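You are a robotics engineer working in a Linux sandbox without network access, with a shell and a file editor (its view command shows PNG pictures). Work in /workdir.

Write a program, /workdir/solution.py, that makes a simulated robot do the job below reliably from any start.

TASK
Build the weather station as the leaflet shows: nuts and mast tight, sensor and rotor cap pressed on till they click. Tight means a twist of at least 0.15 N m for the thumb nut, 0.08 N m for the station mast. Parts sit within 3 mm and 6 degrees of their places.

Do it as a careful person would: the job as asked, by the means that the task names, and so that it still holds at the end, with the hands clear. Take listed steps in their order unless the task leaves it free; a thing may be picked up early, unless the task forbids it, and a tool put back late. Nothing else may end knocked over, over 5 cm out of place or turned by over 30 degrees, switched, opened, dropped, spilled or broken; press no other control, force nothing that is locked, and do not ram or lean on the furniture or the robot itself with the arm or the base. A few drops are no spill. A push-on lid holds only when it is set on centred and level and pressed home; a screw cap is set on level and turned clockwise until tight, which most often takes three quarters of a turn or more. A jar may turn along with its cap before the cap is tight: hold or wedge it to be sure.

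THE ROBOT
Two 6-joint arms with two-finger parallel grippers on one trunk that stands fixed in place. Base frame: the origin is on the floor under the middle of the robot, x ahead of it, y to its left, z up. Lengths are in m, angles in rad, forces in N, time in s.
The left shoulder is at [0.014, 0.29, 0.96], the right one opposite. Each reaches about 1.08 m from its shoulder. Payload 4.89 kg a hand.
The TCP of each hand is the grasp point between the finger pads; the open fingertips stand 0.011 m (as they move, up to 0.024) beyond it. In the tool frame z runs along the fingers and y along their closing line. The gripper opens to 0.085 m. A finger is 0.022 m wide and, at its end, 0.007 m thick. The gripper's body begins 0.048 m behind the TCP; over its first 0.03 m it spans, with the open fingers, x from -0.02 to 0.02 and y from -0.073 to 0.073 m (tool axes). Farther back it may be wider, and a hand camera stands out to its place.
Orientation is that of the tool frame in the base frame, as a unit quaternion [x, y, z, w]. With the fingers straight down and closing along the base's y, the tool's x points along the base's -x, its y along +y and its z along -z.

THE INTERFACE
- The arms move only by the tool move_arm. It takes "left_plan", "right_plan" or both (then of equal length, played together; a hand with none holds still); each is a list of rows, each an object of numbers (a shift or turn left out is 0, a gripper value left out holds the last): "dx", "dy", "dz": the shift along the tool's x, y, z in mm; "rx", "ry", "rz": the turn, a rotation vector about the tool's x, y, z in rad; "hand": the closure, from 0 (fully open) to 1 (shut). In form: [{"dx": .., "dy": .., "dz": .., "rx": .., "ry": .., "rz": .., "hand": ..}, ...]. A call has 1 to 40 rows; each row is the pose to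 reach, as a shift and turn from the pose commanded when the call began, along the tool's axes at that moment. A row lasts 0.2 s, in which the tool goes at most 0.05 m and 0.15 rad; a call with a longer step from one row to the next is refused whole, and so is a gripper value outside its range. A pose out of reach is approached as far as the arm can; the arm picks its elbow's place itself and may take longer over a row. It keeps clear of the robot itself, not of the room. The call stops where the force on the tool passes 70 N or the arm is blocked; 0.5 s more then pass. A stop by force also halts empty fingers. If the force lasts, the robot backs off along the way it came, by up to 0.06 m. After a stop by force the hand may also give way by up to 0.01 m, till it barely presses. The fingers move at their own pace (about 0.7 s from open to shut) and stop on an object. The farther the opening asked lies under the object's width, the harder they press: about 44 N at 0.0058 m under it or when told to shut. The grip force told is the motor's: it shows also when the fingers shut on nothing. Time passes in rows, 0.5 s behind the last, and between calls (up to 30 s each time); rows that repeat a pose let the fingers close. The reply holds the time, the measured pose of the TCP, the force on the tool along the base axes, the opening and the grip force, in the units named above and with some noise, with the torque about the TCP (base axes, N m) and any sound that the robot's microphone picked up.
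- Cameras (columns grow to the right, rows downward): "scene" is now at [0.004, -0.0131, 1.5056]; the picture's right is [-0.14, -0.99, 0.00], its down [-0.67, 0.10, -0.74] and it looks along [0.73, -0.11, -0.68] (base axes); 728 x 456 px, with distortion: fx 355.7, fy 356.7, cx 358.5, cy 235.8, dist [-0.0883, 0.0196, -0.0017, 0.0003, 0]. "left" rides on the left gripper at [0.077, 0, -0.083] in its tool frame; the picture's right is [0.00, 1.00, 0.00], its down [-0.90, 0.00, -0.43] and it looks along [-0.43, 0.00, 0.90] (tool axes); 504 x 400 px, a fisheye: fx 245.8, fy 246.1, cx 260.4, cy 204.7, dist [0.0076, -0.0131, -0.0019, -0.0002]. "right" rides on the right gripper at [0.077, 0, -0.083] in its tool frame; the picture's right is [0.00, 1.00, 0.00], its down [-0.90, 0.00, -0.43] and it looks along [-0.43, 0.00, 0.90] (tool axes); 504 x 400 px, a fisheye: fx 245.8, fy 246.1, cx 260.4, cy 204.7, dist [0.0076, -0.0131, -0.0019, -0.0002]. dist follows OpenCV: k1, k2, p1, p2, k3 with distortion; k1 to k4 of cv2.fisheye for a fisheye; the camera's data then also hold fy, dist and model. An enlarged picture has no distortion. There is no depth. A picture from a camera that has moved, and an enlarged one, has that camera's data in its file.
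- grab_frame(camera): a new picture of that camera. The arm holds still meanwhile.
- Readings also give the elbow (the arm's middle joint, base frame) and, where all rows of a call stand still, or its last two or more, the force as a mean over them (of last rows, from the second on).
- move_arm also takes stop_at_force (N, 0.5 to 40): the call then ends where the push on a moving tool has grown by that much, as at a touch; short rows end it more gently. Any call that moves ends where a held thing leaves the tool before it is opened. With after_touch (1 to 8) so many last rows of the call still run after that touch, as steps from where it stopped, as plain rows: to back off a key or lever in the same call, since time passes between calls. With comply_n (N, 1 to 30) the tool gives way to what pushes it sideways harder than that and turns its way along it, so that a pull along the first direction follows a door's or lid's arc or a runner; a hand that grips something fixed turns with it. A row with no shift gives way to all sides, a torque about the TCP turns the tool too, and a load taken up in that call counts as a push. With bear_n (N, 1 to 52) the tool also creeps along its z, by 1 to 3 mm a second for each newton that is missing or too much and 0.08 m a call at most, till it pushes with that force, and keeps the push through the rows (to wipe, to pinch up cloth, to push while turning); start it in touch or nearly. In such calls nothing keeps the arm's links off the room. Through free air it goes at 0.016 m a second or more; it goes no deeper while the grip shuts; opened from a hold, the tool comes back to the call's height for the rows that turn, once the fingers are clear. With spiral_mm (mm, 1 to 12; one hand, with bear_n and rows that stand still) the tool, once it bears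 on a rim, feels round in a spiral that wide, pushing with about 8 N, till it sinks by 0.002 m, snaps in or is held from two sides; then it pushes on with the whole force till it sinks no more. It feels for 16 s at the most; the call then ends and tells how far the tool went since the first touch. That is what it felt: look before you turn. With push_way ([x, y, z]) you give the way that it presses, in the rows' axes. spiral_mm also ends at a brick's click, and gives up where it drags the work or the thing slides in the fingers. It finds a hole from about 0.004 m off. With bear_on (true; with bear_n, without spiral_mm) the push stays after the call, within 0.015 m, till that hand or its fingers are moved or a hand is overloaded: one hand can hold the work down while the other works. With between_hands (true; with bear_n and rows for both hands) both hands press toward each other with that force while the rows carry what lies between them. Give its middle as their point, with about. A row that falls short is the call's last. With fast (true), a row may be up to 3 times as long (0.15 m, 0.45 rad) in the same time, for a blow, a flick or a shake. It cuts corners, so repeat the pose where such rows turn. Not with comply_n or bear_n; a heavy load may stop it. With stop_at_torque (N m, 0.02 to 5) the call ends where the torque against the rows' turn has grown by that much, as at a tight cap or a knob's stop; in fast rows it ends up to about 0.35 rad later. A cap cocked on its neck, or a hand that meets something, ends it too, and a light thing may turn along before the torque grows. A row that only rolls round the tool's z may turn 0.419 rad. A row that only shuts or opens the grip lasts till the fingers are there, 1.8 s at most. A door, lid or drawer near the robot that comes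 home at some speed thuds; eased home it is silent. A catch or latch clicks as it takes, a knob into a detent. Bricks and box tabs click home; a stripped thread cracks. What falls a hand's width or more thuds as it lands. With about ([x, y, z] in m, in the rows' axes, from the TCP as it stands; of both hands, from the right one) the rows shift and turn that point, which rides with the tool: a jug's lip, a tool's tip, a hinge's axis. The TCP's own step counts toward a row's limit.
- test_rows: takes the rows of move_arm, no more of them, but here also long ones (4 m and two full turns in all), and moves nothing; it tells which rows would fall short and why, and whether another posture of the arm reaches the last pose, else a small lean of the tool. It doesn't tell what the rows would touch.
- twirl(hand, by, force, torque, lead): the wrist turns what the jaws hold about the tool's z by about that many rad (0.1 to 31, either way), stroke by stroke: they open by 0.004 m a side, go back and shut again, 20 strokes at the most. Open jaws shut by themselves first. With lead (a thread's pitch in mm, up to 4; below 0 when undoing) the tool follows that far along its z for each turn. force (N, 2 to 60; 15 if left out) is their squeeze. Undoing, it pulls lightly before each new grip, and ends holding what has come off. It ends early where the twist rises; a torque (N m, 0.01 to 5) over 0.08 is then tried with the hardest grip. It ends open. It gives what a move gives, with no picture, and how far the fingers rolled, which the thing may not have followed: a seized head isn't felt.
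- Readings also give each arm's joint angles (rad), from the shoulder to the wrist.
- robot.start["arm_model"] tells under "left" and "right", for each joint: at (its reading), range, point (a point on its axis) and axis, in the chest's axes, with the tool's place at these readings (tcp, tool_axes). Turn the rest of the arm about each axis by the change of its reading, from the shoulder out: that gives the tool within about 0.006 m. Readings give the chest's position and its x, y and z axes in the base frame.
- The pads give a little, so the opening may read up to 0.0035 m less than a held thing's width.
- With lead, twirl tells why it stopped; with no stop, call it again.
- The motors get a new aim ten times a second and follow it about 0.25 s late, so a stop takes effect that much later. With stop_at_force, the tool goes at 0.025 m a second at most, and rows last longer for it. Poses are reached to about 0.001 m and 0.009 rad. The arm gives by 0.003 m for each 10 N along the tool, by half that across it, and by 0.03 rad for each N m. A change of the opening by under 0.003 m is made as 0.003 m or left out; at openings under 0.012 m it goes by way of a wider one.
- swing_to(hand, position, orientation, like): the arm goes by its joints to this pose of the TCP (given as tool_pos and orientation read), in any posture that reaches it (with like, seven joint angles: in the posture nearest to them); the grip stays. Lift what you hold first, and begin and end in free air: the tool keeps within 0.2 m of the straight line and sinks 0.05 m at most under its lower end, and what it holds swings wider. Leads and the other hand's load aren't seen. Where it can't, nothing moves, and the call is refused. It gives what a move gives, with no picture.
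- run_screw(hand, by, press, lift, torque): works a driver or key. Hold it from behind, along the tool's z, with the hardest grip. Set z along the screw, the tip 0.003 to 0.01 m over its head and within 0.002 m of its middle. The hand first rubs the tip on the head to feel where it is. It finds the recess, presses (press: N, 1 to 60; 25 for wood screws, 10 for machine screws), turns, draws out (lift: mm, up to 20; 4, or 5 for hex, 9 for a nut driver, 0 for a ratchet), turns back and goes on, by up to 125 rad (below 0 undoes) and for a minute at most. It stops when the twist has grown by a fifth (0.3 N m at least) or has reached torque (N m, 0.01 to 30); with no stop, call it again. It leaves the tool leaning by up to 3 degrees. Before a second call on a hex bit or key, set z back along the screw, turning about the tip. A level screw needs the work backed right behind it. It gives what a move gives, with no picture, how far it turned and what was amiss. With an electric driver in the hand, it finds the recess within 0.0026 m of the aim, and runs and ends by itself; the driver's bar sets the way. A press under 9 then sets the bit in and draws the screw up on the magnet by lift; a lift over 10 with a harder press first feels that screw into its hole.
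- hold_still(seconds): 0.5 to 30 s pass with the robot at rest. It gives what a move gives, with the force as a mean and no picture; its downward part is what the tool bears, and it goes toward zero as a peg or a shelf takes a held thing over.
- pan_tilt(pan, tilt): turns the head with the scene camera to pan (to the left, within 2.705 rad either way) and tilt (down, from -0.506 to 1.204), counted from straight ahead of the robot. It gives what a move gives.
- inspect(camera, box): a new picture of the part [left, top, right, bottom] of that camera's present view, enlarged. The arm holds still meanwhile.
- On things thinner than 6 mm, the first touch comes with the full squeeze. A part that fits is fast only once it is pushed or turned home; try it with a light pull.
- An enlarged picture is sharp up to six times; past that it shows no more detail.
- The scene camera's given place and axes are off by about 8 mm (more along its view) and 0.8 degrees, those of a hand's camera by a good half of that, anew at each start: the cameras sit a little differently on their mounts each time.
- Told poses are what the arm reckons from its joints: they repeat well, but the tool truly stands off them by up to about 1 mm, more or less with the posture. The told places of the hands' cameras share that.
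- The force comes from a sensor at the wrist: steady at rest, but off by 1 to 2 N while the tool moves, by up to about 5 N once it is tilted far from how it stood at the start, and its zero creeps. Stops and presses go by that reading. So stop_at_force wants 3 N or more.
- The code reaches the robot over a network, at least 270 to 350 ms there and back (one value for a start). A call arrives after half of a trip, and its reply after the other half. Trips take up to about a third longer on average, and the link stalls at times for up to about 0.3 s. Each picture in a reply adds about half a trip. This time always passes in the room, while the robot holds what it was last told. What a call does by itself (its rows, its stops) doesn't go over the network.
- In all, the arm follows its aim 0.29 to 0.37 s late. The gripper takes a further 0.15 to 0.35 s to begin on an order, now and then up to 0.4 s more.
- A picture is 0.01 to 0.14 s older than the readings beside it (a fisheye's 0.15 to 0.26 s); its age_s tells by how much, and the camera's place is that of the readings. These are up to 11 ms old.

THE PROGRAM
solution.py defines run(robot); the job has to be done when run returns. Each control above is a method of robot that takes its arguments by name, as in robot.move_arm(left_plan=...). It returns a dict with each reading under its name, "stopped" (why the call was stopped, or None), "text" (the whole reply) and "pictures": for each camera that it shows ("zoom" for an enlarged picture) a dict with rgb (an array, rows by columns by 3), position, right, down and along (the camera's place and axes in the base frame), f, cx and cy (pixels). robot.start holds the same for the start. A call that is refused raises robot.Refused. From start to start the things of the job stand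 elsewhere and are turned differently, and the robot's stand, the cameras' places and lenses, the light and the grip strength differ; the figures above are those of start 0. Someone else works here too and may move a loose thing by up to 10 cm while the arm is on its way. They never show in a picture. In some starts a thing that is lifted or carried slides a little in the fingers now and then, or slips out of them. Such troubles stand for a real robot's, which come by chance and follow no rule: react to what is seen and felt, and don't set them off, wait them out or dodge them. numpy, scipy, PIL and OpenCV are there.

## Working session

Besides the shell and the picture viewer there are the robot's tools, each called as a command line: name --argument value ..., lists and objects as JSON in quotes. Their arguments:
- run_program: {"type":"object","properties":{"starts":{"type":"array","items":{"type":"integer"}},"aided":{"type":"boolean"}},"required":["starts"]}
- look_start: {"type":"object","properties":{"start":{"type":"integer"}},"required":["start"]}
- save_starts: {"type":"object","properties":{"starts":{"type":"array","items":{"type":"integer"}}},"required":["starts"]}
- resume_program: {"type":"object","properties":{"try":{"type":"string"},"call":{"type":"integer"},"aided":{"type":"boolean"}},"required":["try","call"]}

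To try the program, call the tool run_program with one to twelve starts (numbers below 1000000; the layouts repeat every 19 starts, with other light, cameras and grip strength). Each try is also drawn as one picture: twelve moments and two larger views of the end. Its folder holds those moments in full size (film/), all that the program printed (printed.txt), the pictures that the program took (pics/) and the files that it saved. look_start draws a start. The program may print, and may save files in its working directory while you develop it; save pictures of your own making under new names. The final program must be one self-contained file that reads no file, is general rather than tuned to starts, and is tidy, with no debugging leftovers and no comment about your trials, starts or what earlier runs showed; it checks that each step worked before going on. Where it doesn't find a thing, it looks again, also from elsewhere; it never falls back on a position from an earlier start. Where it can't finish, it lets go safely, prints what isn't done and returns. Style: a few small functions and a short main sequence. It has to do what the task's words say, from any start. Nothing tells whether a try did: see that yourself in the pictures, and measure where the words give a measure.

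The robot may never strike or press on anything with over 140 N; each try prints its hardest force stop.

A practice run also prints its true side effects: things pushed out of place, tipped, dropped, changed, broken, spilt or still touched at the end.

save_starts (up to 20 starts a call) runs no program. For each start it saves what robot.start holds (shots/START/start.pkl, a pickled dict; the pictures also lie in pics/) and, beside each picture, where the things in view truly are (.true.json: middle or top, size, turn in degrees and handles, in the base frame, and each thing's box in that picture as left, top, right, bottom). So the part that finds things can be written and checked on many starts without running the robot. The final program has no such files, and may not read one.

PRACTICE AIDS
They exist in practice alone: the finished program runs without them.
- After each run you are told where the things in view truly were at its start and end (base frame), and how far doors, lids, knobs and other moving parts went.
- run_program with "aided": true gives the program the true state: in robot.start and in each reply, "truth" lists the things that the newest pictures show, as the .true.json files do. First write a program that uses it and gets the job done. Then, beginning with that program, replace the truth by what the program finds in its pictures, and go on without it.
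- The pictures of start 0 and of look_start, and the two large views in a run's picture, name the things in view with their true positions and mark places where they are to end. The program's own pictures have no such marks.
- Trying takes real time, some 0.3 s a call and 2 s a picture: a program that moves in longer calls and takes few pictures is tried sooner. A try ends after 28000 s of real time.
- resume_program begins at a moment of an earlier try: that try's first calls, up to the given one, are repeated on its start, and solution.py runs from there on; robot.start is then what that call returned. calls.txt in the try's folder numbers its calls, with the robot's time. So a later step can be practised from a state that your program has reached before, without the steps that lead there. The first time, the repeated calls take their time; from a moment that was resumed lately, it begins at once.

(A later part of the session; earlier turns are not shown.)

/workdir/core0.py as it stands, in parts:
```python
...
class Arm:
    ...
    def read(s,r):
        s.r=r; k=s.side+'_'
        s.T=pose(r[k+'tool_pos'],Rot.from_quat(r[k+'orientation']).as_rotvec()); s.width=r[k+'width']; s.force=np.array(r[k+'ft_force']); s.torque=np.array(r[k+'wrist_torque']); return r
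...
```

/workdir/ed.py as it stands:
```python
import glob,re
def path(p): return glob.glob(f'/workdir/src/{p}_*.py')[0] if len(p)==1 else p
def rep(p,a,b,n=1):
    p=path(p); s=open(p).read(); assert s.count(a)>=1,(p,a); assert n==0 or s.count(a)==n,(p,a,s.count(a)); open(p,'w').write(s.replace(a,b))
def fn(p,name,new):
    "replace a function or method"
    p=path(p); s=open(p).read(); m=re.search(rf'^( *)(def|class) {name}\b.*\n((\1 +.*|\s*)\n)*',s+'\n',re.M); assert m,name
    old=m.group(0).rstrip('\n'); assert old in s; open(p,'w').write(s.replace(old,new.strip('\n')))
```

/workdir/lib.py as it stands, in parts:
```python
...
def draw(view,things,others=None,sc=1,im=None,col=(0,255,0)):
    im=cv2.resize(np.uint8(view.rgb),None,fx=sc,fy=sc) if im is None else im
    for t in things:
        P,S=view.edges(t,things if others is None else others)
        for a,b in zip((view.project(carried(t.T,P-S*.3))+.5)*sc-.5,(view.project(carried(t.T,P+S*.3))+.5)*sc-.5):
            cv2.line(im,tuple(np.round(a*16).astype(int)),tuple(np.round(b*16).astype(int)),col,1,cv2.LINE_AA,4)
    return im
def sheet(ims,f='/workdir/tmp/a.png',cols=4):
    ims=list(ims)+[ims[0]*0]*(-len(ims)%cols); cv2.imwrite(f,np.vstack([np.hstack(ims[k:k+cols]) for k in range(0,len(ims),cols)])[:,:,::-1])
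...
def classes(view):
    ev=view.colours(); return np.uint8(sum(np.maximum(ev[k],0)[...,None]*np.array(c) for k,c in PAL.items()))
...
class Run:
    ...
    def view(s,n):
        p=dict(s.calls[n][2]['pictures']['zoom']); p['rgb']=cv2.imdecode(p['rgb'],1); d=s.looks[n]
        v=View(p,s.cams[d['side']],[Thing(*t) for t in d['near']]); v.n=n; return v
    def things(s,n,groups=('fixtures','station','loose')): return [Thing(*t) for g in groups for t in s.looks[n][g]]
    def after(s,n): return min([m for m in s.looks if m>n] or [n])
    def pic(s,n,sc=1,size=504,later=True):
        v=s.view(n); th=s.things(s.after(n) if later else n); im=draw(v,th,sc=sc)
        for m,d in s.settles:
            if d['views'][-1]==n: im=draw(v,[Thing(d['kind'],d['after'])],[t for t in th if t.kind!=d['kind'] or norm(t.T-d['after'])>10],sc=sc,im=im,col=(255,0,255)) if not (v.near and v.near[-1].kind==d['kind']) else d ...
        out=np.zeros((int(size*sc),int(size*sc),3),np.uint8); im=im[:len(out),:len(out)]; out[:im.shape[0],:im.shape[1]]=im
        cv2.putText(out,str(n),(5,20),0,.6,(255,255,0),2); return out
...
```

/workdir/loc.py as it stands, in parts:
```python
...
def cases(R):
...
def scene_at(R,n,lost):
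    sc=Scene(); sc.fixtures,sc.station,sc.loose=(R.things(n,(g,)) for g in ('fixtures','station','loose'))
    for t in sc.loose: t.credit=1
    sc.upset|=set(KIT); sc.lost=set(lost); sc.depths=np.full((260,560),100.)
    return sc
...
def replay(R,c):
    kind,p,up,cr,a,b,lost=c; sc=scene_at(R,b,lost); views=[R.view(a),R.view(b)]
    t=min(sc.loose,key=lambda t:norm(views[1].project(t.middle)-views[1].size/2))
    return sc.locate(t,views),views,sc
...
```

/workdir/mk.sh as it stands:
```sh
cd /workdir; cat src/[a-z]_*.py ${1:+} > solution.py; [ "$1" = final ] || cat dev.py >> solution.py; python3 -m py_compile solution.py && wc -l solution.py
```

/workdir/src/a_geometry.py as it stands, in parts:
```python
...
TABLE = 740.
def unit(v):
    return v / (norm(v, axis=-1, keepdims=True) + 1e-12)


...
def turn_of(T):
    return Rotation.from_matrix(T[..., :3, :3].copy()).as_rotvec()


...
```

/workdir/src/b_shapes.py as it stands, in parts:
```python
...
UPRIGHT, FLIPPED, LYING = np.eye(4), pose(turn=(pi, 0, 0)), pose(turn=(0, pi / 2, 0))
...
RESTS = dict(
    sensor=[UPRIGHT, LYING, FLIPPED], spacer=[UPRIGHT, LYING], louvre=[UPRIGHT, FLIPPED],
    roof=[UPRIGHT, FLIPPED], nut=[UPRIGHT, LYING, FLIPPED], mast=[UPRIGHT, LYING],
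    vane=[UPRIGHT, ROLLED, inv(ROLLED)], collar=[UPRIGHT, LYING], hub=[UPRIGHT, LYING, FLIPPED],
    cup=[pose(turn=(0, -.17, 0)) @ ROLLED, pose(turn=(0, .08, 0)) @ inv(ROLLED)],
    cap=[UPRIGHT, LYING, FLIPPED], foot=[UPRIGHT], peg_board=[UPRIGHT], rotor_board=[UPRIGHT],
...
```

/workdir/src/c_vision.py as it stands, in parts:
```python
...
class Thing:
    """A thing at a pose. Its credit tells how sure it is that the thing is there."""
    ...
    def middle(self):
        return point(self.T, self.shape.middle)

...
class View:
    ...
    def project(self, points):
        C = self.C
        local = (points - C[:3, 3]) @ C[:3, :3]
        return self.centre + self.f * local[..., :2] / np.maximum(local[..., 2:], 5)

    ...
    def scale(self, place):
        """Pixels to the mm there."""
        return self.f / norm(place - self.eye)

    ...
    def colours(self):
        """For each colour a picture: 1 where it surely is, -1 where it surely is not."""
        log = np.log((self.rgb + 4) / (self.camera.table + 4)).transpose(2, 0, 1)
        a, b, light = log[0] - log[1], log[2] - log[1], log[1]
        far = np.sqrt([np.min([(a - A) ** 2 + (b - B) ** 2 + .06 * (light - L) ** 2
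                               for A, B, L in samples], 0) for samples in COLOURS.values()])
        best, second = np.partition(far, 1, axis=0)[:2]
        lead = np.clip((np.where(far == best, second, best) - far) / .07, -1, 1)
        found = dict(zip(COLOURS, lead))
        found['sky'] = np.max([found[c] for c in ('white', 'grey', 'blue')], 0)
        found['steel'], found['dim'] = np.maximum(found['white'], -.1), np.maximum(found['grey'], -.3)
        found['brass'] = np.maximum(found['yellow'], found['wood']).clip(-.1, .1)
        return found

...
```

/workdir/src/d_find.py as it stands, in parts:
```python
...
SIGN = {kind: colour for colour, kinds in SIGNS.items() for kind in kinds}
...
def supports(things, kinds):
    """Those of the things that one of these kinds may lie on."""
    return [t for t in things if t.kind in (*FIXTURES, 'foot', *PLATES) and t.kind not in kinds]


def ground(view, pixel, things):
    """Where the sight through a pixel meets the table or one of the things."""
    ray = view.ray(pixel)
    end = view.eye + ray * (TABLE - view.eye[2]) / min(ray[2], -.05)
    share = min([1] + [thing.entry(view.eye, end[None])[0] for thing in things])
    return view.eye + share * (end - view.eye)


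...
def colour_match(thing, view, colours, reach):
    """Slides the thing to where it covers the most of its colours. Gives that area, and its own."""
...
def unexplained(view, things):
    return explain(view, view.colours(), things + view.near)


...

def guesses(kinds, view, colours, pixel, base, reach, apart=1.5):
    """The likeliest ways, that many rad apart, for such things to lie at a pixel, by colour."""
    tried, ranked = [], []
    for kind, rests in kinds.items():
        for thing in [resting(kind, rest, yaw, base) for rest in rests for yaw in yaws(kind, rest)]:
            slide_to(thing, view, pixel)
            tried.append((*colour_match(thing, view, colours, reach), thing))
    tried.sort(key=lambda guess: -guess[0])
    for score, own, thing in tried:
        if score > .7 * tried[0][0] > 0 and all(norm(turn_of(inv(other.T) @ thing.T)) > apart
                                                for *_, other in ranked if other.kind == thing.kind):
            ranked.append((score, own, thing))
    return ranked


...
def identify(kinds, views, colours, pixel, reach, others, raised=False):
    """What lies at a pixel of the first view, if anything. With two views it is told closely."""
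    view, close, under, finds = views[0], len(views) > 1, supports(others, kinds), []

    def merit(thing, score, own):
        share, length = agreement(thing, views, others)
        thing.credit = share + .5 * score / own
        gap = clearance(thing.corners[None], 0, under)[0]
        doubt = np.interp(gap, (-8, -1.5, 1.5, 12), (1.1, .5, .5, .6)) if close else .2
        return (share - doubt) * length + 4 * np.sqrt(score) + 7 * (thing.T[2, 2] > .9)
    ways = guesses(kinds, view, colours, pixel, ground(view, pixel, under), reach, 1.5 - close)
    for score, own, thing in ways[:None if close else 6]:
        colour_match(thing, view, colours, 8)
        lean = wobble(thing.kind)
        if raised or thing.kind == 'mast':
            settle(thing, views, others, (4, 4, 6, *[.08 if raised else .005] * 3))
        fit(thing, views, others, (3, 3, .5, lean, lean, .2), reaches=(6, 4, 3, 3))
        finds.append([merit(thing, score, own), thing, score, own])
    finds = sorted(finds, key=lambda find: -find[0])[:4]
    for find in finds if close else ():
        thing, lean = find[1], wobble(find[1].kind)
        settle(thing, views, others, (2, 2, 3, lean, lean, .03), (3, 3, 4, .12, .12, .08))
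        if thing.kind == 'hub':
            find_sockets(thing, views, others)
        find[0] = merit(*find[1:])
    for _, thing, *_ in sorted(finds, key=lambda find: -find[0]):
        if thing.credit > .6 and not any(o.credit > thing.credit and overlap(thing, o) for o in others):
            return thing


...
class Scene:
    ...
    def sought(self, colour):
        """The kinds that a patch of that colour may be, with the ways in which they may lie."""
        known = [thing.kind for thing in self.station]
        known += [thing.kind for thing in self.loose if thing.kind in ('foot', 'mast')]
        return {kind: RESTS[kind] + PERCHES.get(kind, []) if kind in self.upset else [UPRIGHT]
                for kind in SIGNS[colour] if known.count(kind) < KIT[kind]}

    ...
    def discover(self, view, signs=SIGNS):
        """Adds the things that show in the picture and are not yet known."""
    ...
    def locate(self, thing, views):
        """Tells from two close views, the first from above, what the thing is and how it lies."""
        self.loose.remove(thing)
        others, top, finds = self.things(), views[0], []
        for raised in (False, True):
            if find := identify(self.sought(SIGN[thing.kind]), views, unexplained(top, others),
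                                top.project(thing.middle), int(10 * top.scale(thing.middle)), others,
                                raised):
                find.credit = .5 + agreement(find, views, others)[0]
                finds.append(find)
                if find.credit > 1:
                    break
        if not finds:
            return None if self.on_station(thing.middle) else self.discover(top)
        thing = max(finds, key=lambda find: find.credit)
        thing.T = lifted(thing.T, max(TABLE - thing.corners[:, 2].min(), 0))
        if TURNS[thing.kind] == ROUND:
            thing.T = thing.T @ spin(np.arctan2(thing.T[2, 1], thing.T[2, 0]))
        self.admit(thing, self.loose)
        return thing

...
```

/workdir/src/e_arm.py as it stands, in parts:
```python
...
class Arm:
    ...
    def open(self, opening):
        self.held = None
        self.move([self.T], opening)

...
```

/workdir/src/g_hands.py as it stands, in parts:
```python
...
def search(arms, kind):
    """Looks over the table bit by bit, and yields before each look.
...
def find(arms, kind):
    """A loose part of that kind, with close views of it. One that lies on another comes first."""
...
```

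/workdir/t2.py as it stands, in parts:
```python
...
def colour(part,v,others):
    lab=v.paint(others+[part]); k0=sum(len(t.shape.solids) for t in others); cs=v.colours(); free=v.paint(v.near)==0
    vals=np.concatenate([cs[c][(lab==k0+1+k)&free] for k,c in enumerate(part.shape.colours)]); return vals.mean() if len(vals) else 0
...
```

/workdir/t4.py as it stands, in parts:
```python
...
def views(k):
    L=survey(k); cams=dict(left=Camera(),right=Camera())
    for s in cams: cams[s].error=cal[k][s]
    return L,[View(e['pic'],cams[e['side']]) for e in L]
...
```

```bash
cd /workdir && sed -n 268,300p tmp/mock1.txt | cut -c1-190 | sed 's/   */ /g'; grep -h "locate +sensor" runs/02*/log.txt | cut -c1-140 | sed 's/   */ /g' | grep "up1.00\|up-1.00"; grep -h "locate -" runs/02[3-6]*/log.txt | cut -c1-140 | sed 's/   */ /g'
```

```text
 226 458.1 210.4 = touch left [689.0,-129.2,93.4 lean0.00] -> 2.82
 226 458.1 210.4 < lower -> True
 226 458.1 210.4 MOCK seated louvre off 0.1 drop 0.0
 229 461.7 210.9 settle louvre(688.9,-129.2,74.0 up1.00) (v229) moved [-0.1, 0.0, -0.0] turn [0.0, -0.0, 0.1] share 0.82
 229 461.7 211.0 = is_seated louvre#7 (v229) -> True
 229 461.7 211.0 > mount spacer#8 18:36:12
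 229 461.7 211.0 > look_over spacer#8
 231 463.8 211.5 settle foot(688.8,-129.2,-0.3 up1.00 c1.44) (v231) moved [-0.1, 0.1, -0.3] turn [-0.0, -0.0, 0.1] share 0.98
 231 463.8 211.5 < look_over -> False
 231 463.8 211.5 > bring spacer#8
 231 463.8 211.5 > find spacer
 231 463.8 211.5 > examine spacer(966.8,205.6,7.4 up-0.00 c1.20)
 235 469.8 212.6 settle spacer(966.9,205.7,7.6 up-0.00 c1.23) (v233 v235) moved [0.0, 0.0, -0.0] turn [-0.0, 0.0, 0.2] share 0.86
 235 469.8 212.8 settle spacer(974.6,219.7,7.6 up-0.00 c1.10) (v233 v235) moved [-0.1, -0.2, -0.1] turn [-0.0, 0.0, 0.8] share 0.84
 235 469.8 213.1 settle spacer(977.5,208.4,2.2 up0.00 c0.75) (v233 v235) moved [-0.9, -0.0, -4.3] turn [0.0, 0.0, -0.0] share 0.50
 235 469.8 213.4 settle spacer(963.4,216.4,14.0 up-0.00 c0.75) (v233 v235) moved [0.5, -0.5, 5.9] turn [0.0, 0.0, 0.4] share 0.50
 235 469.8 213.4 locate +spacer(966.9,205.7,7.6 up-0.00 c1.36) -spacer(966.8,205.6,7.4 up-0.00 c1.20)
 235 469.8 213.4 < examine -> (spacer(966.9,205.7,7.6 up-0.00 c1.36) (v233 v235))
 235 469.8 213.4 < find -> (spacer(966.9,205.7,7.6 up-0.00 c1.36) (v233 v235))
 235 469.8 214.3 = best_pair (left:58 right:0) (left:75 right:75) -> None
 235 469.8 214.3 > relay spacer(966.9,205.7,7.6 up-0.00 c1.36) (v233 v235) (left) (left:75 right:75)
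 235 469.8 215.5 = best_pair (left:58 right:0) (left:56 right:0) -> (left:58 left:56 464)
 235 469.8 215.5 = plan_relay spacer(966.9,205.7,7.6 up-0.00 c1.36) (left:58 right:0) (left) (left:75 right:75) -> (left:58 left:56 464)
 235 469.8 215.5 > take left:58 464 spacer(966.9,205.7,7.6 up-0.00 c1.36) (v233 v235)
 237 475.8 216.1 settle spacer(966.9,205.7,7.4 up-0.00 c1.36) (v233 v235 v237) moved [-0.0, 0.0, -0.2] turn [-0.0, 0.0, 0.3] share 0.89
 239 479.8 216.1 [move_arm left {'stop_at_force': 5.0}] z=28.8 w=26.0 F=[0, 0, 0] 
 239 479.8 216.1 = touch left [972.1,212.1,28.8 lean0.26] -> 0.05
 241 483.0 216.2 > set_down left [875.0,292.0,8.4 lean1.57]
 242 485.7 216.3 > check_grasp left
 243 485.7 216.7 settle spacer(874.9,292.0,38.6 up-0.00) (v243) moved [-0.1, 0.1, 0.2] turn [-0.1, -0.0, 0.9] share 0.80
 243 485.7 216.7 < check_grasp -> v243
 245 489.9 216.7 [move_arm left {'stop_at_force': 5.0}] z=27.6 w=15.7 F=[0, 0, 0] force
 245 489.9 216.7 = touch left [882.1,299.9,22.5 lean0.00] -> 5.09
 179 506.7 29.6 locate +sensor(774.7,89.9,0.0 up1.00 c1.18) -sensor(770.3,90.2,4.9 up1.00 c1.17)
 160 371.5 28.1 locate +sensor(695.1,226.1,0.4 up1.00 c1.26) -sensor(695.2,224.6,1.7 up1.00 c1.19)
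 122 379.4 22.1 locate +sensor(766.1,313.8,34.9 up-1.00 c1.19) -sensor(765.8,313.6,34.0 up-1.00 c1.20)
 134 327.9 27.2 locate +sensor(710.3,285.5,0.0 up1.00 c1.25) -sensor(709.6,285.2,-0.4 up1.00 c1.16)
 167 387.6 35.9 locate +sensor(695.6,225.7,0.0 up1.00 c1.24) -sensor(695.1,225.2,1.0 up1.00 c1.22)
 608 1871.8 96.7 locate -cup(675.2,-9.2,18.5 up-0.00 c0.72)
```

```bash
cd /workdir && grep -n "discover\|forget\|MOCK" tmp/mock1.txt | grep "spacer" | cut -c1-230 | sed 's/   */ /g'; grep -n -B12 -A3 "HIT" tmp/mock7.txt | cut -c1-190 | sed 's/   */ /g'; grep -n "cap(" tmp/mock7.txt | head -5 | cut -c1-250| sed 's/   */ /g'; grep -n -B25 -A3 "not between" tmp/mock8.txt | head -40 | cut -c1-190 | sed 's/   */ /g'; sed -n 4,14p mock.py | cut -c1-260
```

```text
15: 56 112.0 164.0 discover +nut(625.3,137.4,-0.0 up1.00 c1.25) +spacer(836.9,63.0,0.0 up1.00 c1.20) +spacer(827.1,153.0,15.4 up0.00 c1.16) +spacer(676.2,125.4,0.0 up1.00 c1.16)
16: 56 112.0 164.5 discover +vane(999.1,-73.6,-0.1 up1.00 c1.20) +spacer(966.8,205.6,7.4 up-0.00 c1.20) +spacer(1030.7,80.8,-0.0 up1.00 c1.17)
17: 56 112.0 164.9 discover +nut(981.9,292.6,-0.0 up1.00 c1.28) +spacer(837.8,359.4,0.0 up1.00 c1.19)
97: 106 213.2 178.9 MOCK seated spacer off 0.03 drop 8.2
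128: 127 255.2 184.6 MOCK seated spacer off 0.04 drop 8.4
211: 186 378.4 199.8 MOCK seated spacer off 0.32 drop 6.4
242: 207 422.9 205.3 MOCK seated spacer off 0.09 drop 6.2
313: 254 505.3 219.9 MOCK HIT {'hand hits spacer[-7.0, 36.0, -34.0, 12.0]'}
316: 255 507.8 219.9 MOCK HIT {'hand hits spacer[-7.0, 30.0, -34.0, 12.0]'}
326: 261 522.9 220.7 MOCK seated spacer off 0.01 drop 6.1
357: 280 557.2 225.5 MOCK seated spacer off 0.1 drop 6.1
38- 67 131.0 959.0 > examine louvre(684.3,-209.0,0.0 up1.00 c1.01)
39- 71 136.0 960.4 settle louvre(684.0,-209.0,0.0 up1.00 c1.16) (v69 v71) moved [-0.0, -0.0, 0.0] turn [0.0, -0.0, -0.0] share 0.76
40- 71 136.0 960.8 settle louvre(684.0,-209.0,0.0 up1.00 c0.47) (v69 v71) moved [-0.1, -0.3, -0.0] turn [0.2, -0.1, 15.7] share 0.76
41- 71 136.0 960.8 locate +louvre(684.0,-209.0,0.0 up1.00 c1.26) -louvre(684.3,-209.0,0.0 up1.00 c1.01)
42- 71 136.0 960.8 < examine -> (louvre(684.0,-209.0,0.0 up1.00 c1.26) (v69 v71))
43- 71 136.0 960.8 > relay louvre(684.0,-209.0,0.0 up1.00 c1.26) (v69 v71) (right)
44- 71 136.0 961.3 = best_pair (left:44 right:36) (left:0 right:16) -> (right:36 right:16 962)
45- 71 136.0 961.3 = plan_relay louvre(684.0,-209.0,0.0 up1.00 c1.26) (left:44 right:36) (right) () -> (right:36 right:16 962)
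46- 71 136.0 961.3 > take right:36 962 louvre(684.0,-209.0,0.0 up1.00 c1.26) (v69 v71)
47- 73 141.5 962.2 settle louvre(684.0,-208.9,-0.1 up1.00 c1.26) (v69 v71 v73) moved [-0.0, 0.1, -0.1] turn [0.0, 0.0, -0.0] share 0.77
48- 75 145.5 962.2 [move_arm right {'stop_at_force': 5.0}] z=22.0 w=64.0 F=[0, 0, 0] 
49- 75 145.5 962.2 = touch right [664.0,-209.0,22.1 lean0.00] -> 0.07
50: 75 145.5 962.3 MOCK HIT {'louvre hits cap'}
51- 77 149.0 962.4 > set_down right [950.0,-435.0,1.0 lean3.14]
52- 78 153.1 962.5 > check_grasp right
53- 79 153.1 963.0 settle louvre(950.1,-434.7,31.2 up1.00) (v79) moved [0.0, 0.2, -0.1] turn [0.0, -0.0, 0.0] share 0.84
58: 85 164.2 963.5 discover +cap(685.0,-210.5,0.4 up1.00 c1.18)
83: 105 206.6 969.7 = plan_site foot(907.0,-268.6,0.0 up1.00 c1.43) -> ([655.0,-150.0,0.0 lean3.14] (cap(685.0,-210.5,0.4 up1.00 c1.18)))
85: 107 209.9 970.3 = plan_site foot(907.0,-268.6,0.0 up1.00 c1.43) -> ([655.0,-150.0,0.0 lean3.14] (cap(685.0,-210.5,0.4 up1.00 c1.18)))
86: 107 209.9 970.3 > examine cap(685.0,-210.5,0.4 up1.00 c1.18)
87: 111 215.1 971.3 settle cap(685.8,-208.0,7.8 up1.00 c0.88) (v109 v111) moved [-0.1, 0.0, 7.4] turn [0.0, 0.0, 1.6] share 0.97
511- 400 970.7 1196.9 > twirl mast(640.0,-104.9,111.1 up1.00) 30
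512- 402 975.2 1197.0 [move_arm right {'stop_at_force': 5.0}] z=197.5 w=15.6 F=[0, 0, 0] 
513- 402 975.2 1197.0 = touch right [640.0,-104.8,197.5 lean0.00] -> 0.05
514- 403 1076.1 1197.0 [twirl right {'hand': 'right', 'by': 20, 'lead': 1, 'torque': 0.22}] z=193.5 w=14.0 F=[0, 0, 0] the twist at the wrist rose to the torque asked for
515- 405 1079.5 1197.0 < twirl -> the twist at the wrist rose to the torque asked for
516- 407 1085.4 1197.2 [move_arm right {'stop_at_force': 5.0}] z=155.4 w=30.0 F=[0, 0, 0] 
517- 407 1085.4 1197.2 = touch right [646.1,-103.2,155.5 lean0.55] -> 0.07
518- 433 1114.4 1197.4 > mount vane#14 18:52:43
519- 433 1114.4 1197.4 > look_over vane#14
520- 435 1117.1 1197.8 settle mast(640.0,-104.6,107.0 up1.00) (v435) moved [-0.0, 0.3, -0.1] turn [-0.0, 0.0, 0.0] share 0.65
521- 435 1117.1 1197.8 < look_over -> False
522- 435 1117.1 1197.8 > bring vane#14
523- 435 1117.1 1197.8 > find vane
524- 435 1117.1 1197.8 > examine vane(994.3,-242.8,0.0 up1.00 c0.62)
525- 439 1125.9 1199.3 settle vane(992.2,-242.3,0.9 up1.00 c0.49) (v437 v439) moved [0.3, 0.7, 0.5] turn [-1.5, 2.7, 7.0] share 0.42
526- 439 1125.9 1199.7 settle vane(991.1,-241.2,4.1 up0.99) (v437 v439) moved [-2.8, 0.8, 5.5] turn [10.4, -3.2, 15.4] share 0.33
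527- 439 1125.9 1200.0 settle vane(991.1,-241.2,3.9 up0.99 c0.65) (v437 v439) moved [0.1, -0.0, -0.2] turn [-0.6, -0.7, -0.3] share 0.34
528- 439 1125.9 1200.0 locate +vane(992.2,-242.3,0.9 up1.00 c0.92) -vane(994.3,-242.8,0.0 up1.00 c0.62)
529- 439 1125.9 1200.0 < examine -> (vane(992.2,-242.3,0.9 up1.00 c0.92) (v437 v439))
530- 439 1125.9 1200.0 < find -> (vane(992.2,-242.3,0.9 up1.00 c0.92) (v437 v439))
531- 439 1125.9 1200.1 = best_pair (left:0 right:15) (left:134 right:162) -> (right:15 right:162 298)
532- 439 1125.9 1200.1 > take right:15 298 vane(992.2,-242.3,0.9 up1.00 c0.92) (v437 v439)
533- 441 1131.1 1200.8 settle vane(992.2,-242.2,0.9 up1.00 c0.92) (v437 v439 v441) moved [-0.1, 0.0, 0.0] turn [0.0, -0.0, 0.4] share 0.39
534- 443 1135.1 1200.9 [move_arm right {'stop_at_force': 5.0}] z=29.9 w=29.8 F=[0, 0, 0] 
535- 443 1135.1 1200.9 = touch right [989.7,-246.5,29.9 lean0.24] -> 0.06
536: 445 1137.5 1200.9 ! take Mishap('the vane was not between the fingers')
537: 445 1137.5 1200.9 ! bring Mishap('the vane was not between the fingers')
538: 445 1137.5 1200.9 ! mount Mishap('the vane was not between the fingers')
539- 447 1141.8 1201.2 > mount vane#14 18:52:46
540- 447 1141.8 1201.2 > look_over vane#14
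541- 449 1143.5 1201.7 settle mast(640.1,-104.7,106.9 up1.00) (v449) moved [0.1, -0.0, -0.1] turn [-0.0, 0.0, 0.0] share 0.65
def world(k):
    g=pickle.load(open('/workdir/tmp/good.pkl','rb'))[k]; h=pickle.load(open('/workdir/tmp/things.pkl','rb'))[k]
    W=[Thing(a,T) for a,T in g]
    for a,T in h:
        if a=='spacer' and sum(t.kind==a for t in W)<6 and all(norm(t.T[:3,3]-T[:3,3])>15 for t in W): W.append(Thing(a,T))
    for t in W:
        if t.T[2,2]>.98 and t.kind in KIT and t.kind not in('vane','cup'):
            t.T=pose(np.r_[t.T[:2,3],TABLE+8*(t.T[2,3]>744 and t.kind not in PLATES)])@spin(turn_of(t.T)[2])
        t.T=lifted(t.T,max(TABLE-t.corners[:,2].min(),0))
        while t.kind in KIT and min(o.distance(carried(t.T,t.shape.points)).min() for o in W if o.kind in FIXTURES)<-1 and t.kind!='mast': t.T=lifted(t.T,.5)
    return W
```

```bash
cd /workdir && cat > tmp/v.py <<'E'
exec(open('lib.py').read())
import re
ims=[]
for f in sorted(_g.glob('runs/02[3-6]*/log.txt')):
    L=open(f).read().split('\n')
    for i,l in enumerate(L):
        if 'locate +sensor' in l and re.search(r'\+sensor\([^ ]* up-?1.00',l):
            R=Run(f.split('/')[1]); a,b=map(int,re.search(r'\(v(\d+) v(\d+)\)',L[i+1]).groups())
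            th=R.things(R.after(b)); s=[t for t in th if t.kind=='sensor'][0]; v=R.view(a)
            col=unexplained(v,[t for t in th if t is not s])
            print(f,colour_match(Thing('sensor',s.T),v,col,3),[(round(a),round(b),t.T[2,2].round(1)) for a,b,t in guesses({'sensor':RESTS['sensor']},v,col,v.project(s.middle),np.r_[s.middle[:2],TABLE],16,.5)][:5], np.arccos(unit(v.eye-s.middle)[2]).round(2))
            raw=cv2.imdecode(R.calls[a][2]['pictures']['zoom']['rgb'],1)
            for im in raw,classes(v): ims.append(cv2.resize(cv2.getRectSubPix(im,(60,60),tuple(map(float,v.project(s.middle)))),(240,240),interpolation=0))
sheet(ims,cols=6)
E
python tmp/v.py
```

```text
runs/023_start115/log.txt (np.float64(267.1552106290747), np.float64(268.2449612612169)) [(270, 271, np.float64(-1.0))] 0.04
runs/026_start146/log.txt (np.float64(33.82480689042342), np.float64(240.75784568693103)) [(36, 244, np.float64(1.0))] 0.01
runs/026_start159/log.txt (np.float64(28.32098321657988), np.float64(239.5814448375949)) [(29, 242, np.float64(1.0))] 0.01
```

View /workdir/tmp/a.png

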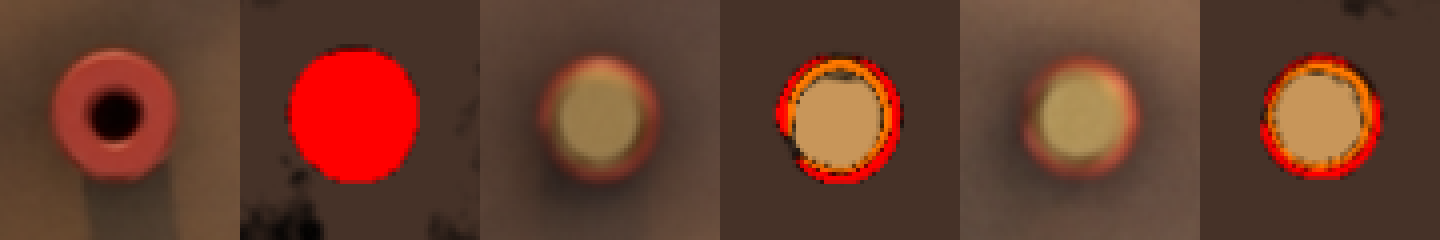

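```bash
cd /workdir && cat > tmp/e.py <<'E'
from ed import *
rep('c',"""        found['brass'] =""","""        found['red'] = np.maximum(found['red'], found['orange'].clip(-1, 0))
        found['brass'] =""")
rep('d',"""        others, top, finds = self.things(), views[0], []
        for raised in (False, True):
            if find := identify(self.sought(SIGN[thing.kind]), views, unexplained(top, others),
                                top.project(thing.middle), int(10 * top.scale(thing.middle)), others,
                                raised):
""","""        others, kinds, finds = self.things(), self.sought(SIGN[thing.kind]), []
        for raised, order in itertools.product((False, True), (views, views[::-1])):
            pixel, reach = order[0].project(thing.middle), int(10 * order[0].scale(thing.middle))
            colours = unexplained(order[0], others)
            if find := identify(kinds, order, colours, pixel, reach, others, raised):
""")
rep('d',"else self.discover(top)","else self.discover(views[0])")
E
python tmp/e.py && ./mk.sh && cat loc.py | cut -c1-200 && (OMP_NUM_THREADS=1 timeout 560 python mock.py 13 & OMP_NUM_THREADS=1 timeout 560 python loc.py new 026_start143 026_start144 026_start146 026_start151 026_start152 026_start153 026_start154 026_start157 026_start159 026_start167 | cut -c1-200; wait)
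```

```text
2011 solution.py
"replays the recorded locate calls: python3 loc.py TAG RUN..."
import sys,time,re
exec(open('/workdir/lib.py').read())
def cases(R):
    log=open(R.dir+'/log.txt').read().split('\n')
    lost=set(); out=[]
    for i,l in enumerate(log):
        m=re.search(r"the (\w+) (slipped out|is not on its seat)",l)
        if m: lost.add(m.group(1))
        m=re.search(r'< examine -> \((\w+)\(([-\d.]+),([-\d.]+),([-\d.]+) up([-\d.]+) c([\d.]+)\) \(v(\d+) v(\d+)\)',l)
        if m: out.append((m.group(1),np.array([float(m.group(k)) for k in (2,3,4)]),float(m.group(5)),float(m.group(6)),int(m.group(7)),int(m.group(8)),set(lost)))
    return out
def scene_at(R,n,lost):
    sc=Scene(); sc.fixtures,sc.station,sc.loose=(R.things(n,(g,)) for g in ('fixtures','station','loose'))
    for t in sc.loose: t.credit=1
    sc.upset|=set(KIT); sc.lost=set(lost); sc.depths=np.full((260,560),100.)
    return sc
import inspect as _i
_src=open('/workdir/src/d_find.py').read(); _src=_src[_src.index('def identify'):_src.index('def guide')].replace("    for _, thing, *_ in sorted(","    global DBG; DBG=finds\n    for _, thing, *_ in 
def replay(R,c):
    kind,p,up,cr,a,b,lost=c; sc=scene_at(R,b,lost); views=[R.view(a),R.view(b)]
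    t=min(sc.loose,key=lambda t:norm(views[1].project(t.middle)-views[1].size/2))
    return sc.locate(t,views),views,sc
if __name__=='__main__':
    res={}
    for name in sys.argv[2:]:
        R=Run(name); t0=time.process_time()
        for c in cases(R):
            t,views,sc=replay(R,c); kind,p,up,cr,a,b,lost=c
            F=sorted(DBG,key=lambda f:-f[0]); riv=[f for f in F[1:] if f[1].kind!=F[0][1].kind or norm(f[1].T[:3,2]-F[0][1].T[:3,2])>.5 and not(f[1].kind in('spacer','collar') and norm(f[1].T[:3,2]+F[
            if riv and riv[0][0]>F[0][0]-20: print('   close',name,b,[(round(f[0]),f[1].kind,round(float(f[1].T[2,2]),1),round(float(f[1].corners[:,2].min()-740),1)) for f in (F[0],riv[0])])
            res[name,b]=t and (t.kind,t.T,t.credit)
            if t is None or t.kind!=kind or abs(t.T[2,2]-up)>.1 or norm(t.T[:3,3]-p-[0,0,740])>2.5 or t.credit<1.0:
                print(name,b,kind,p,up,cr,'->',t and (t.kind,(t.T[:3,3]-[0,0,740]).round(1).tolist(),round(float(t.T[2,2]),2),round(float(t.credit),2)),flush=True)
        print(name,len(cases(R)),'cases',round(time.process_time()-t0),'s',flush=True)
    pickle.dump(res,open(f'/workdir/tmp/loc_{sys.argv[1]}.pkl','wb'))
13 on:20 cpu 124 The weather station is built. | calls 616 t 1494 cpu 125 mem 373 ['spiral collar 0.98']
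026_start143 14 cases 19 s
026_start144 29 cases 31 s
026_start146 30 cases 31 s
026_start151 61 mast [ 859.9 -579.9    7. ] 1.0 1.09 -> None
026_start151 24 cases 28 s
026_start152 26 cases 27 s
026_start153 23 cases 21 s
   close 026_start154 535 [(238, 'hub', 1.0, 1.3), (219, 'hub', -1.0, 1.0)]
026_start154 26 cases 26 s
026_start157 26 cases 32 s
026_start159 28 cases 36 s
026_start167 26 cases 27 s
```

```bash
cd /workdir && awk '$1>=56 && $1<=62' runs/026_start151/log.txt | cut -c1-230 | sed 's/   */ /g' | tail -12; cat > tmp/v.py <<'E'
exec(open('loc.py').read().split("if __name__")[0])
R=Run('026_start151'); c=cases(R)[0]; kind,p,up,cr,a,b,lost=c; sc=scene_at(R,b,lost); v=R.view(b)
print([(t.kind,t.middle.round()) for t in sorted(sc.loose,key=lambda t:norm(v.project(t.middle)-v.size/2))[:3]])
sheet([R.pic(a,1.3),R.pic(b,1.3)],cols=2)
E
python tmp/v.py
```

```text
 56 129.4 11.8 discover +spacer(1047.7,55.9,0.0 up1.00 c1.04)
 56 129.4 12.0 discover +spacer(767.9,266.7,0.0 up1.00 c1.13)
 56 129.4 12.1 > find mast
 56 129.4 12.1 > examine mast(860.2,-581.1,7.1 up1.00 c0.69)
 61 148.0 12.6 settle mast(860.0,-579.9,7.1 up1.00) (v59 v61) moved [-0.0, -0.0, -0.8] turn [0.0, 0.0, 0.0] share 0.60
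 61 148.0 12.9 settle mast(859.9,-579.9,7.0 up1.00 c0.90) (v59 v61) moved [0.0, 0.0, -0.0] turn [-0.0, -0.0, 0.2] share 0.59
 61 148.0 12.9 locate +mast(859.9,-579.9,7.0 up1.00 c1.09) -mast(860.2,-581.1,7.1 up1.00 c0.69)
 61 148.0 12.9 < examine -> (mast(859.9,-579.9,7.0 up1.00 c1.09) (v59 v61))
 61 148.0 12.9 < find -> (mast(859.9,-579.9,7.0 up1.00 c1.09) (v59 v61))
 61 148.0 12.9 > stand_foot 
 61 148.0 12.9 > find foot
 61 148.0 12.9 > examine foot(919.2,-241.4,-0.1 up1.00 c1.29)
[('mast', array([ 860., -581.,  808.])), ('vane', array([ 900., -538.,  754.])), ('cup', array([ 955., -470.,  747.]))]
```

View /workdir/tmp/a.png

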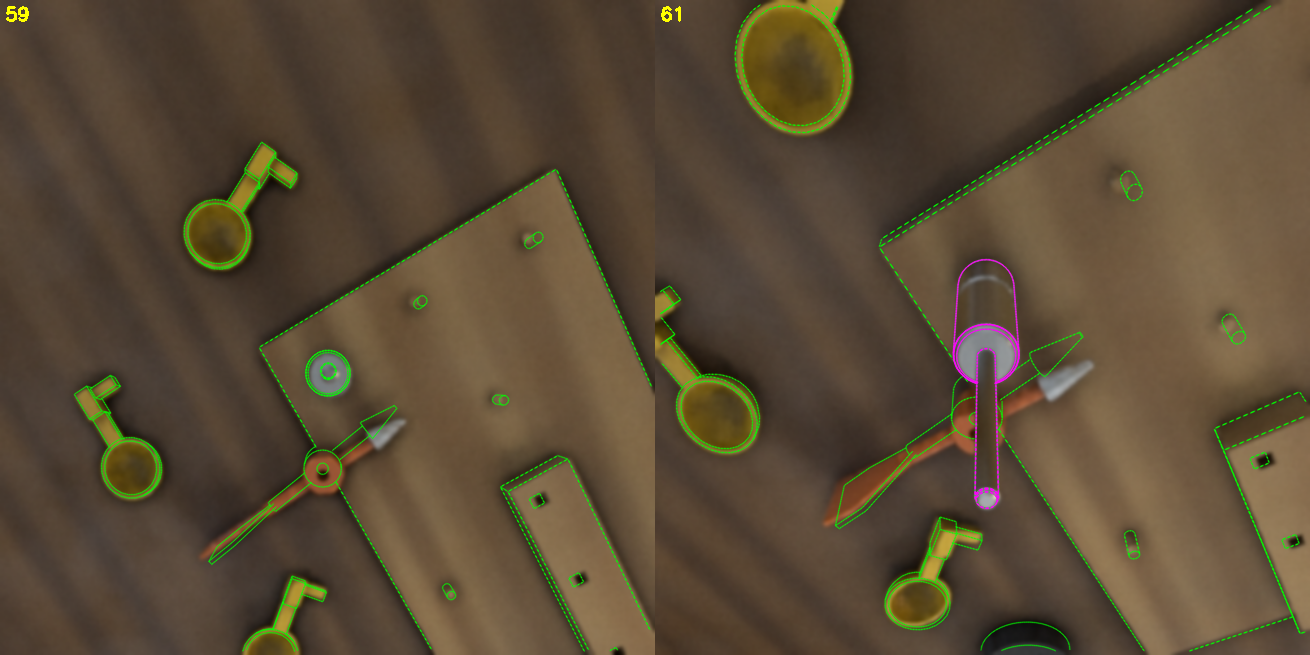

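```bash
cd /workdir && cat > tmp/v.py <<'E'
exec(open('loc.py').read().split("if __name__")[0])
R=Run('026_start151'); c=cases(R)[0]; kind,p,up,cr,a,b,lost=c; sc=scene_at(R,b,lost); views=[R.view(a),R.view(b)]
t=[t for t in sc.loose if t.kind=='mast'][0]; sc.loose.remove(t); others=sc.things(); kinds=sc.sought(SIGN['mast']); print({k:len(v) for k,v in kinds.items()})
for order in views,views[::-1]:
    v=order[0]; col=unexplained(v,others); px=v.project(t.middle); base=ground(v,px,supports(others,kinds)); print(base)
    print([(round(a),round(b),x.T[2,2].round(1),x.middle.round()) for a,b,x in guesses(kinds,v,col,px,base,int(10*v.scale(t.middle)),.5)][:8])
    r=identify(kinds,order,col,px,int(10*v.scale(t.middle)),others); print(r,[(round(f[0]),f[1].T[2,2].round(1),round(f[1].credit,2)) for f in DBG])
    print('up only',[(round(a),round(b)) for a,b,x in guesses({'mast':[UPRIGHT]},v,col,px,base,int(10*v.scale(t.middle)),.5)])
E
python tmp/v.py
```

```text
{'mast': 2}
[ 859.7163451  -581.67102934  747.92784357]
[(302, 1639, np.float64(0.0), array([ 864., -596.,  758.]))]
None [(-34, np.float64(0.0), np.float64(0.35))]
up only [(202, 336)]
[ 876.04757737 -553.14743511  747.92794498]
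[(251, 1565, np.float64(0.0), array([ 879., -572.,  758.])), (208, 1896, np.float64(0.0), array([ 879., -545.,  758.]))]
None [(-56, np.float64(-0.0), np.float64(0.39)), (-126, np.float64(0.0), np.float64(0.26))]
up only [(157, 907)]
```

```bash
cd /workdir && cat > tmp/e.py <<'E'
from ed import *
rep('d','''def guesses(kinds, view, colours, pixel, base, reach, apart=1.5):
    """The likeliest ways, that many rad apart, for such things to lie at a pixel, by colour."""
    tried, ranked = [], []''','''def guesses(kinds, view, colours, pixel, base, reach, many=False):
    """The likeliest distinct ways for such things to lie at a pixel, by their colours."""
    tried, ranked, (least, apart) = [], [], (.5, .5) if many else (.7, 1.5)''')
rep('d','''        if score > .7 * tried[0][0] > 0 and all(norm(turn_of(inv(other.T) @ thing.T)) > apart
                                                for *_, other in ranked if other.kind == thing.kind):
''','''        turns = (turn_of(inv(other.T) @ thing.T) for *_, other in ranked if other.kind == thing.kind)
        if score > least * tried[0][0] > 0 and all(norm(turn) > apart for turn in turns):
''')
rep('d',"reach, 1.5 - close)","reach, close)")
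E
python tmp/e.py && ./mk.sh && (OMP_NUM_THREADS=1 timeout 570 python loc.py new2 026_start143 026_start144 026_start146 026_start151 026_start152 023_start115 023_start123 023_start128 | cut -c1-200 & OMP_NUM_THREADS=1 timeout 570 python loc.py new3 026_start153 026_start154 026_start157 026_start159 026_start167 023_start122 023_start130 | cut -c1-200; wait)
```

```text
2011 solution.py
026_start153 489 cup [ 678.9 -492.4   14.9] 0.0 1.36 -> ('cup', [671.7, -489.3, 14.4], 0.03, 1.2)
026_start153 23 cases 31 s
   close 026_start154 535 [(238, 'hub', 1.0, 1.3), (219, 'hub', -1.0, 1.0)]
026_start154 26 cases 37 s
026_start157 26 cases 35 s
026_start159 28 cases 42 s
026_start167 26 cases 41 s
023_start122 27 cases 41 s
023_start130 216 spacer [942.4   6.3   7.8] -0.0 1.28 -> ('spacer', [936.6, 21.2, 7.7], 0.0, 1.3)
023_start130 29 cases 38 s
026_start143 14 cases 21 s
026_start144 29 cases 39 s
026_start146 30 cases 40 s
026_start151 24 cases 36 s
026_start152 26 cases 32 s
023_start115 72 sensor [791.  195.5  17.5] 0.0 1.04 -> ('sensor', [802.1, 216.0, 16.6], 0.0, 1.18)
023_start115 598 nut [844.8 329.9   0. ] 1.0 1.14 -> ('nut', [844.7, 330.0, 14.4], -1.0, 1.17)
023_start115 28 cases 42 s
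023_start123 326 spacer [963.1   3.9   7.4] -0.0 0.95 -> ('spacer', [953.5, 10.6, 7.4], 0.0, 1.13)
023_start123 356 spacer [699.9 -22.8  91.8] 1.0 0.94 -> ('spacer', [697.4, -29.3, 94.8], -0.0, 1.2)
   close 023_start123 385 [(85, 'spacer', -0.0, 87.6), (68, 'spacer', 0.0, 93.4)]
023_start123 385 spacer [696.1 -18.9  83. ] 1.0 0.85 -> ('spacer', [695.6, -29.8, 95.0], -0.0, 1.19)
023_start123 399 spacer [698.8 -21.4  84.4] 1.0 0.87 -> ('spacer', [696.0, -30.0, 94.7], 0.0, 1.19)
023_start123 413 spacer [696.1 -21.2  88.7] 1.0 0.83 -> ('spacer', [696.0, -30.0, 94.8], 0.0, 1.2)
023_start123 442 spacer [696.2 -21.5  92. ] 1.0 0.88 -> ('spacer', [695.6, -10.5, 94.6], 0.0, 1.15)
023_start123 471 spacer [700.4 -19.1  87.3] 1.0 0.84 -> ('spacer', [696.7, -26.7, 94.4], -0.0, 1.17)
023_start123 485 spacer [699.2 -18.5  78.5] 1.0 0.87 -> ('spacer', [697.0, -11.3, 95.4], 0.0, 1.21)
023_start123 23 cases 36 s
023_start128 511 collar [ 708.4 -371.4    8.9] -0.0 1.17 -> ('collar', [724.1, -362.9, 8.9], -0.0, 1.21)
023_start128 30 cases 42 s
```

```bash
cd /workdir && cat > tmp/v.py <<'E'
exec(open('loc.py').read().split("if __name__")[0])
ims=[]
for name,n in (('026_start153',489),('023_start115',598)):
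    R=Run(name); c=[c for c in cases(R) if c[5]==n][0]; t,views,sc=replay(R,c)
    print(name,[(round(f[0]),f[1].kind,f[1].T[:3,3].round(1).tolist(),f[1].T[2,2].round(2),round(f[1].credit,2),round(f[2]),round(f[3])) for f in DBG])
    for v in views:
        s=v.scale(t.middle); im=draw(v,[t],[],sc=2); px=v.project(t.middle)*2; h=int(2*s*(t.shape.radius+12))
        ims.append(cv2.resize(cv2.getRectSubPix(im,(2*h,2*h),tuple(map(float,px))),(400,400)))
sheet(ims)
E
python tmp/v.py
```

```text
026_start153 [(105, 'cup', [672.9, -489.7, 752.1], np.float64(1.0), np.float64(0.92), 692, 761), (120, 'cup', [651.0, -487.9, 755.9], np.float64(-0.02), np.float64(0.77), 595, 1385), (182, 'cup', [671.7, -489.3, 754.4], np.float64(0.03), np.float64(1.2), 1066, 1271), (52, 'cup', [653.7, -487.4, 755.4], np.float64(0.0), np.float64(0.58), 581, 1262)]
023_start115 [(136, 'nut', [844.7, 330.0, 754.4], np.float64(-1.0), np.float64(1.17), 520, 580), (77, 'nut', [844.8, 329.9, 735.8], np.float64(1.0), np.float64(1.08), 520, 596), (62, 'collar', [841.3, 339.6, 749.9], np.float64(-0.0), np.float64(0.86), 337, 385), (61, 'collar', [835.1, 333.6, 750.7], np.float64(0.0), np.float64(0.87), 336, 384)]
```

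View /workdir/tmp/a.png

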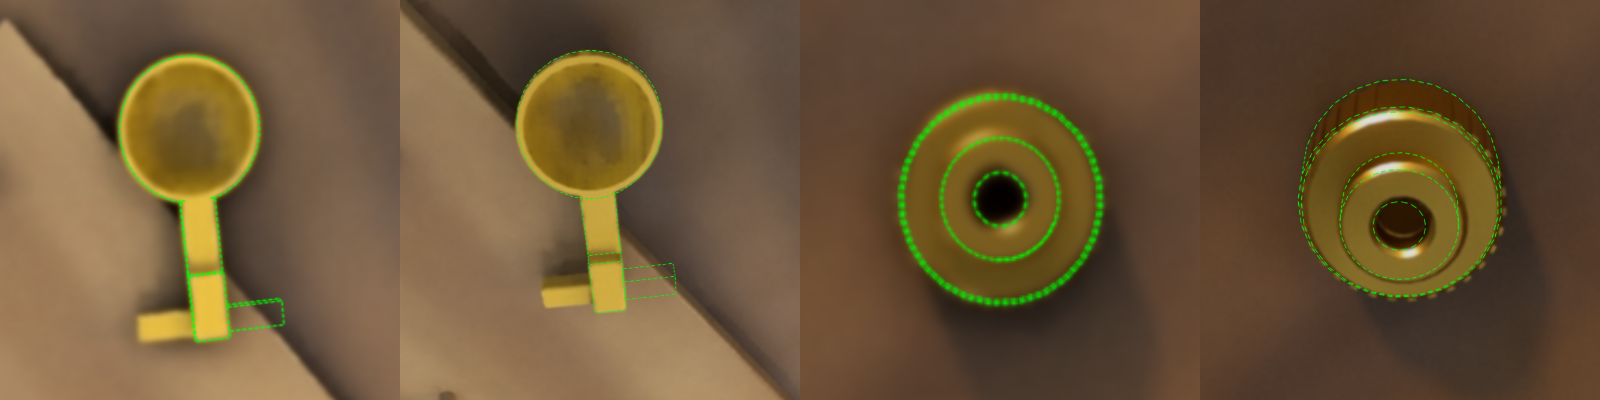

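```bash
cd /workdir && cat > tmp/e.py <<'E'
from ed import *
rep('d',"    finds = sorted(finds, key=lambda find: -find[0])[:4]\n","    finds[2:] = sorted(finds[2:], key=lambda find: -find[0])[:3]\n")
E
python tmp/e.py && ./mk.sh && (OMP_NUM_THREADS=1 timeout 570 python loc.py new2 026_start143 026_start144 026_start146 026_start151 026_start152 023_start115 023_start123 023_start128 023_start117 023_start118| cut -c1-200 & OMP_NUM_THREADS=1 timeout 570 python loc.py new3 026_start153 026_start154 026_start157 026_start159 026_start167 023_start122 023_start130 023_start120 023_start126 023_start131 | cut -c1-200; wait)
```

```text
2011 solution.py
026_start143 14 cases 25 s
026_start144 29 cases 48 s
026_start146 30 cases 50 s
026_start151 24 cases 44 s
026_start152 26 cases 47 s
023_start115 72 sensor [791.  195.5  17.5] 0.0 1.04 -> ('sensor', [802.1, 216.0, 16.6], 0.0, 1.18)
023_start115 598 nut [844.8 329.9   0. ] 1.0 1.14 -> ('nut', [844.7, 330.0, 14.4], -1.0, 1.17)
023_start115 28 cases 55 s
023_start123 326 spacer [963.1   3.9   7.4] -0.0 0.95 -> ('spacer', [953.5, 10.6, 7.4], 0.0, 1.13)
023_start123 356 spacer [699.9 -22.8  91.8] 1.0 0.94 -> ('spacer', [697.4, -29.3, 94.8], -0.0, 1.2)
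   close 023_start123 385 [(85, 'spacer', -0.0, 87.6), (68, 'spacer', 0.0, 93.4)]
023_start123 385 spacer [696.1 -18.9  83. ] 1.0 0.85 -> ('spacer', [695.6, -29.8, 95.0], -0.0, 1.19)
023_start123 399 spacer [698.8 -21.4  84.4] 1.0 0.87 -> ('spacer', [696.0, -30.0, 94.7], 0.0, 1.19)
023_start123 413 spacer [696.1 -21.2  88.7] 1.0 0.83 -> ('spacer', [696.0, -30.0, 94.8], 0.0, 1.2)
023_start123 442 spacer [696.2 -21.5  92. ] 1.0 0.88 -> ('spacer', [695.6, -10.5, 94.6], 0.0, 1.15)
023_start123 471 spacer [700.4 -19.1  87.3] 1.0 0.84 -> ('spacer', [696.7, -26.7, 94.4], -0.0, 1.17)
023_start123 485 spacer [699.2 -18.5  78.5] 1.0 0.87 -> ('spacer', [697.0, -11.3, 95.4], 0.0, 1.21)
023_start123 23 cases 44 s
023_start128 511 collar [ 708.4 -371.4    8.9] -0.0 1.17 -> ('collar', [724.1, -362.9, 8.9], -0.0, 1.21)
023_start128 30 cases 56 s
023_start117 27 cases 56 s
023_start118 26 cases 41 s
026_start153 23 cases 35 s
   close 026_start154 535 [(238, 'hub', 1.0, 1.3), (219, 'hub', -1.0, 1.0)]
026_start154 26 cases 45 s
026_start157 26 cases 38 s
026_start159 28 cases 52 s
026_start167 26 cases 47 s
023_start122 27 cases 51 s
023_start130 216 spacer [942.4   6.3   7.8] -0.0 1.28 -> ('spacer', [936.6, 21.2, 7.7], 0.0, 1.3)
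023_start130 29 cases 52 s
023_start120 26 cases 48 s
023_start126 27 cases 56 s
023_start131 27 cases 50 s
```

```bash
cd /workdir && ./mk.sh && rm -rf old/src_028 && cp -r src old/src_028; df -h /workdir | tail -1; free -m | head -2
```

```text
2011 solution.py
/dev/vda        252G  5.9G   76G   8% /
               total        used        free      shared  buff/cache   available
Mem:            3984         373        2818          13        1035        3611
```

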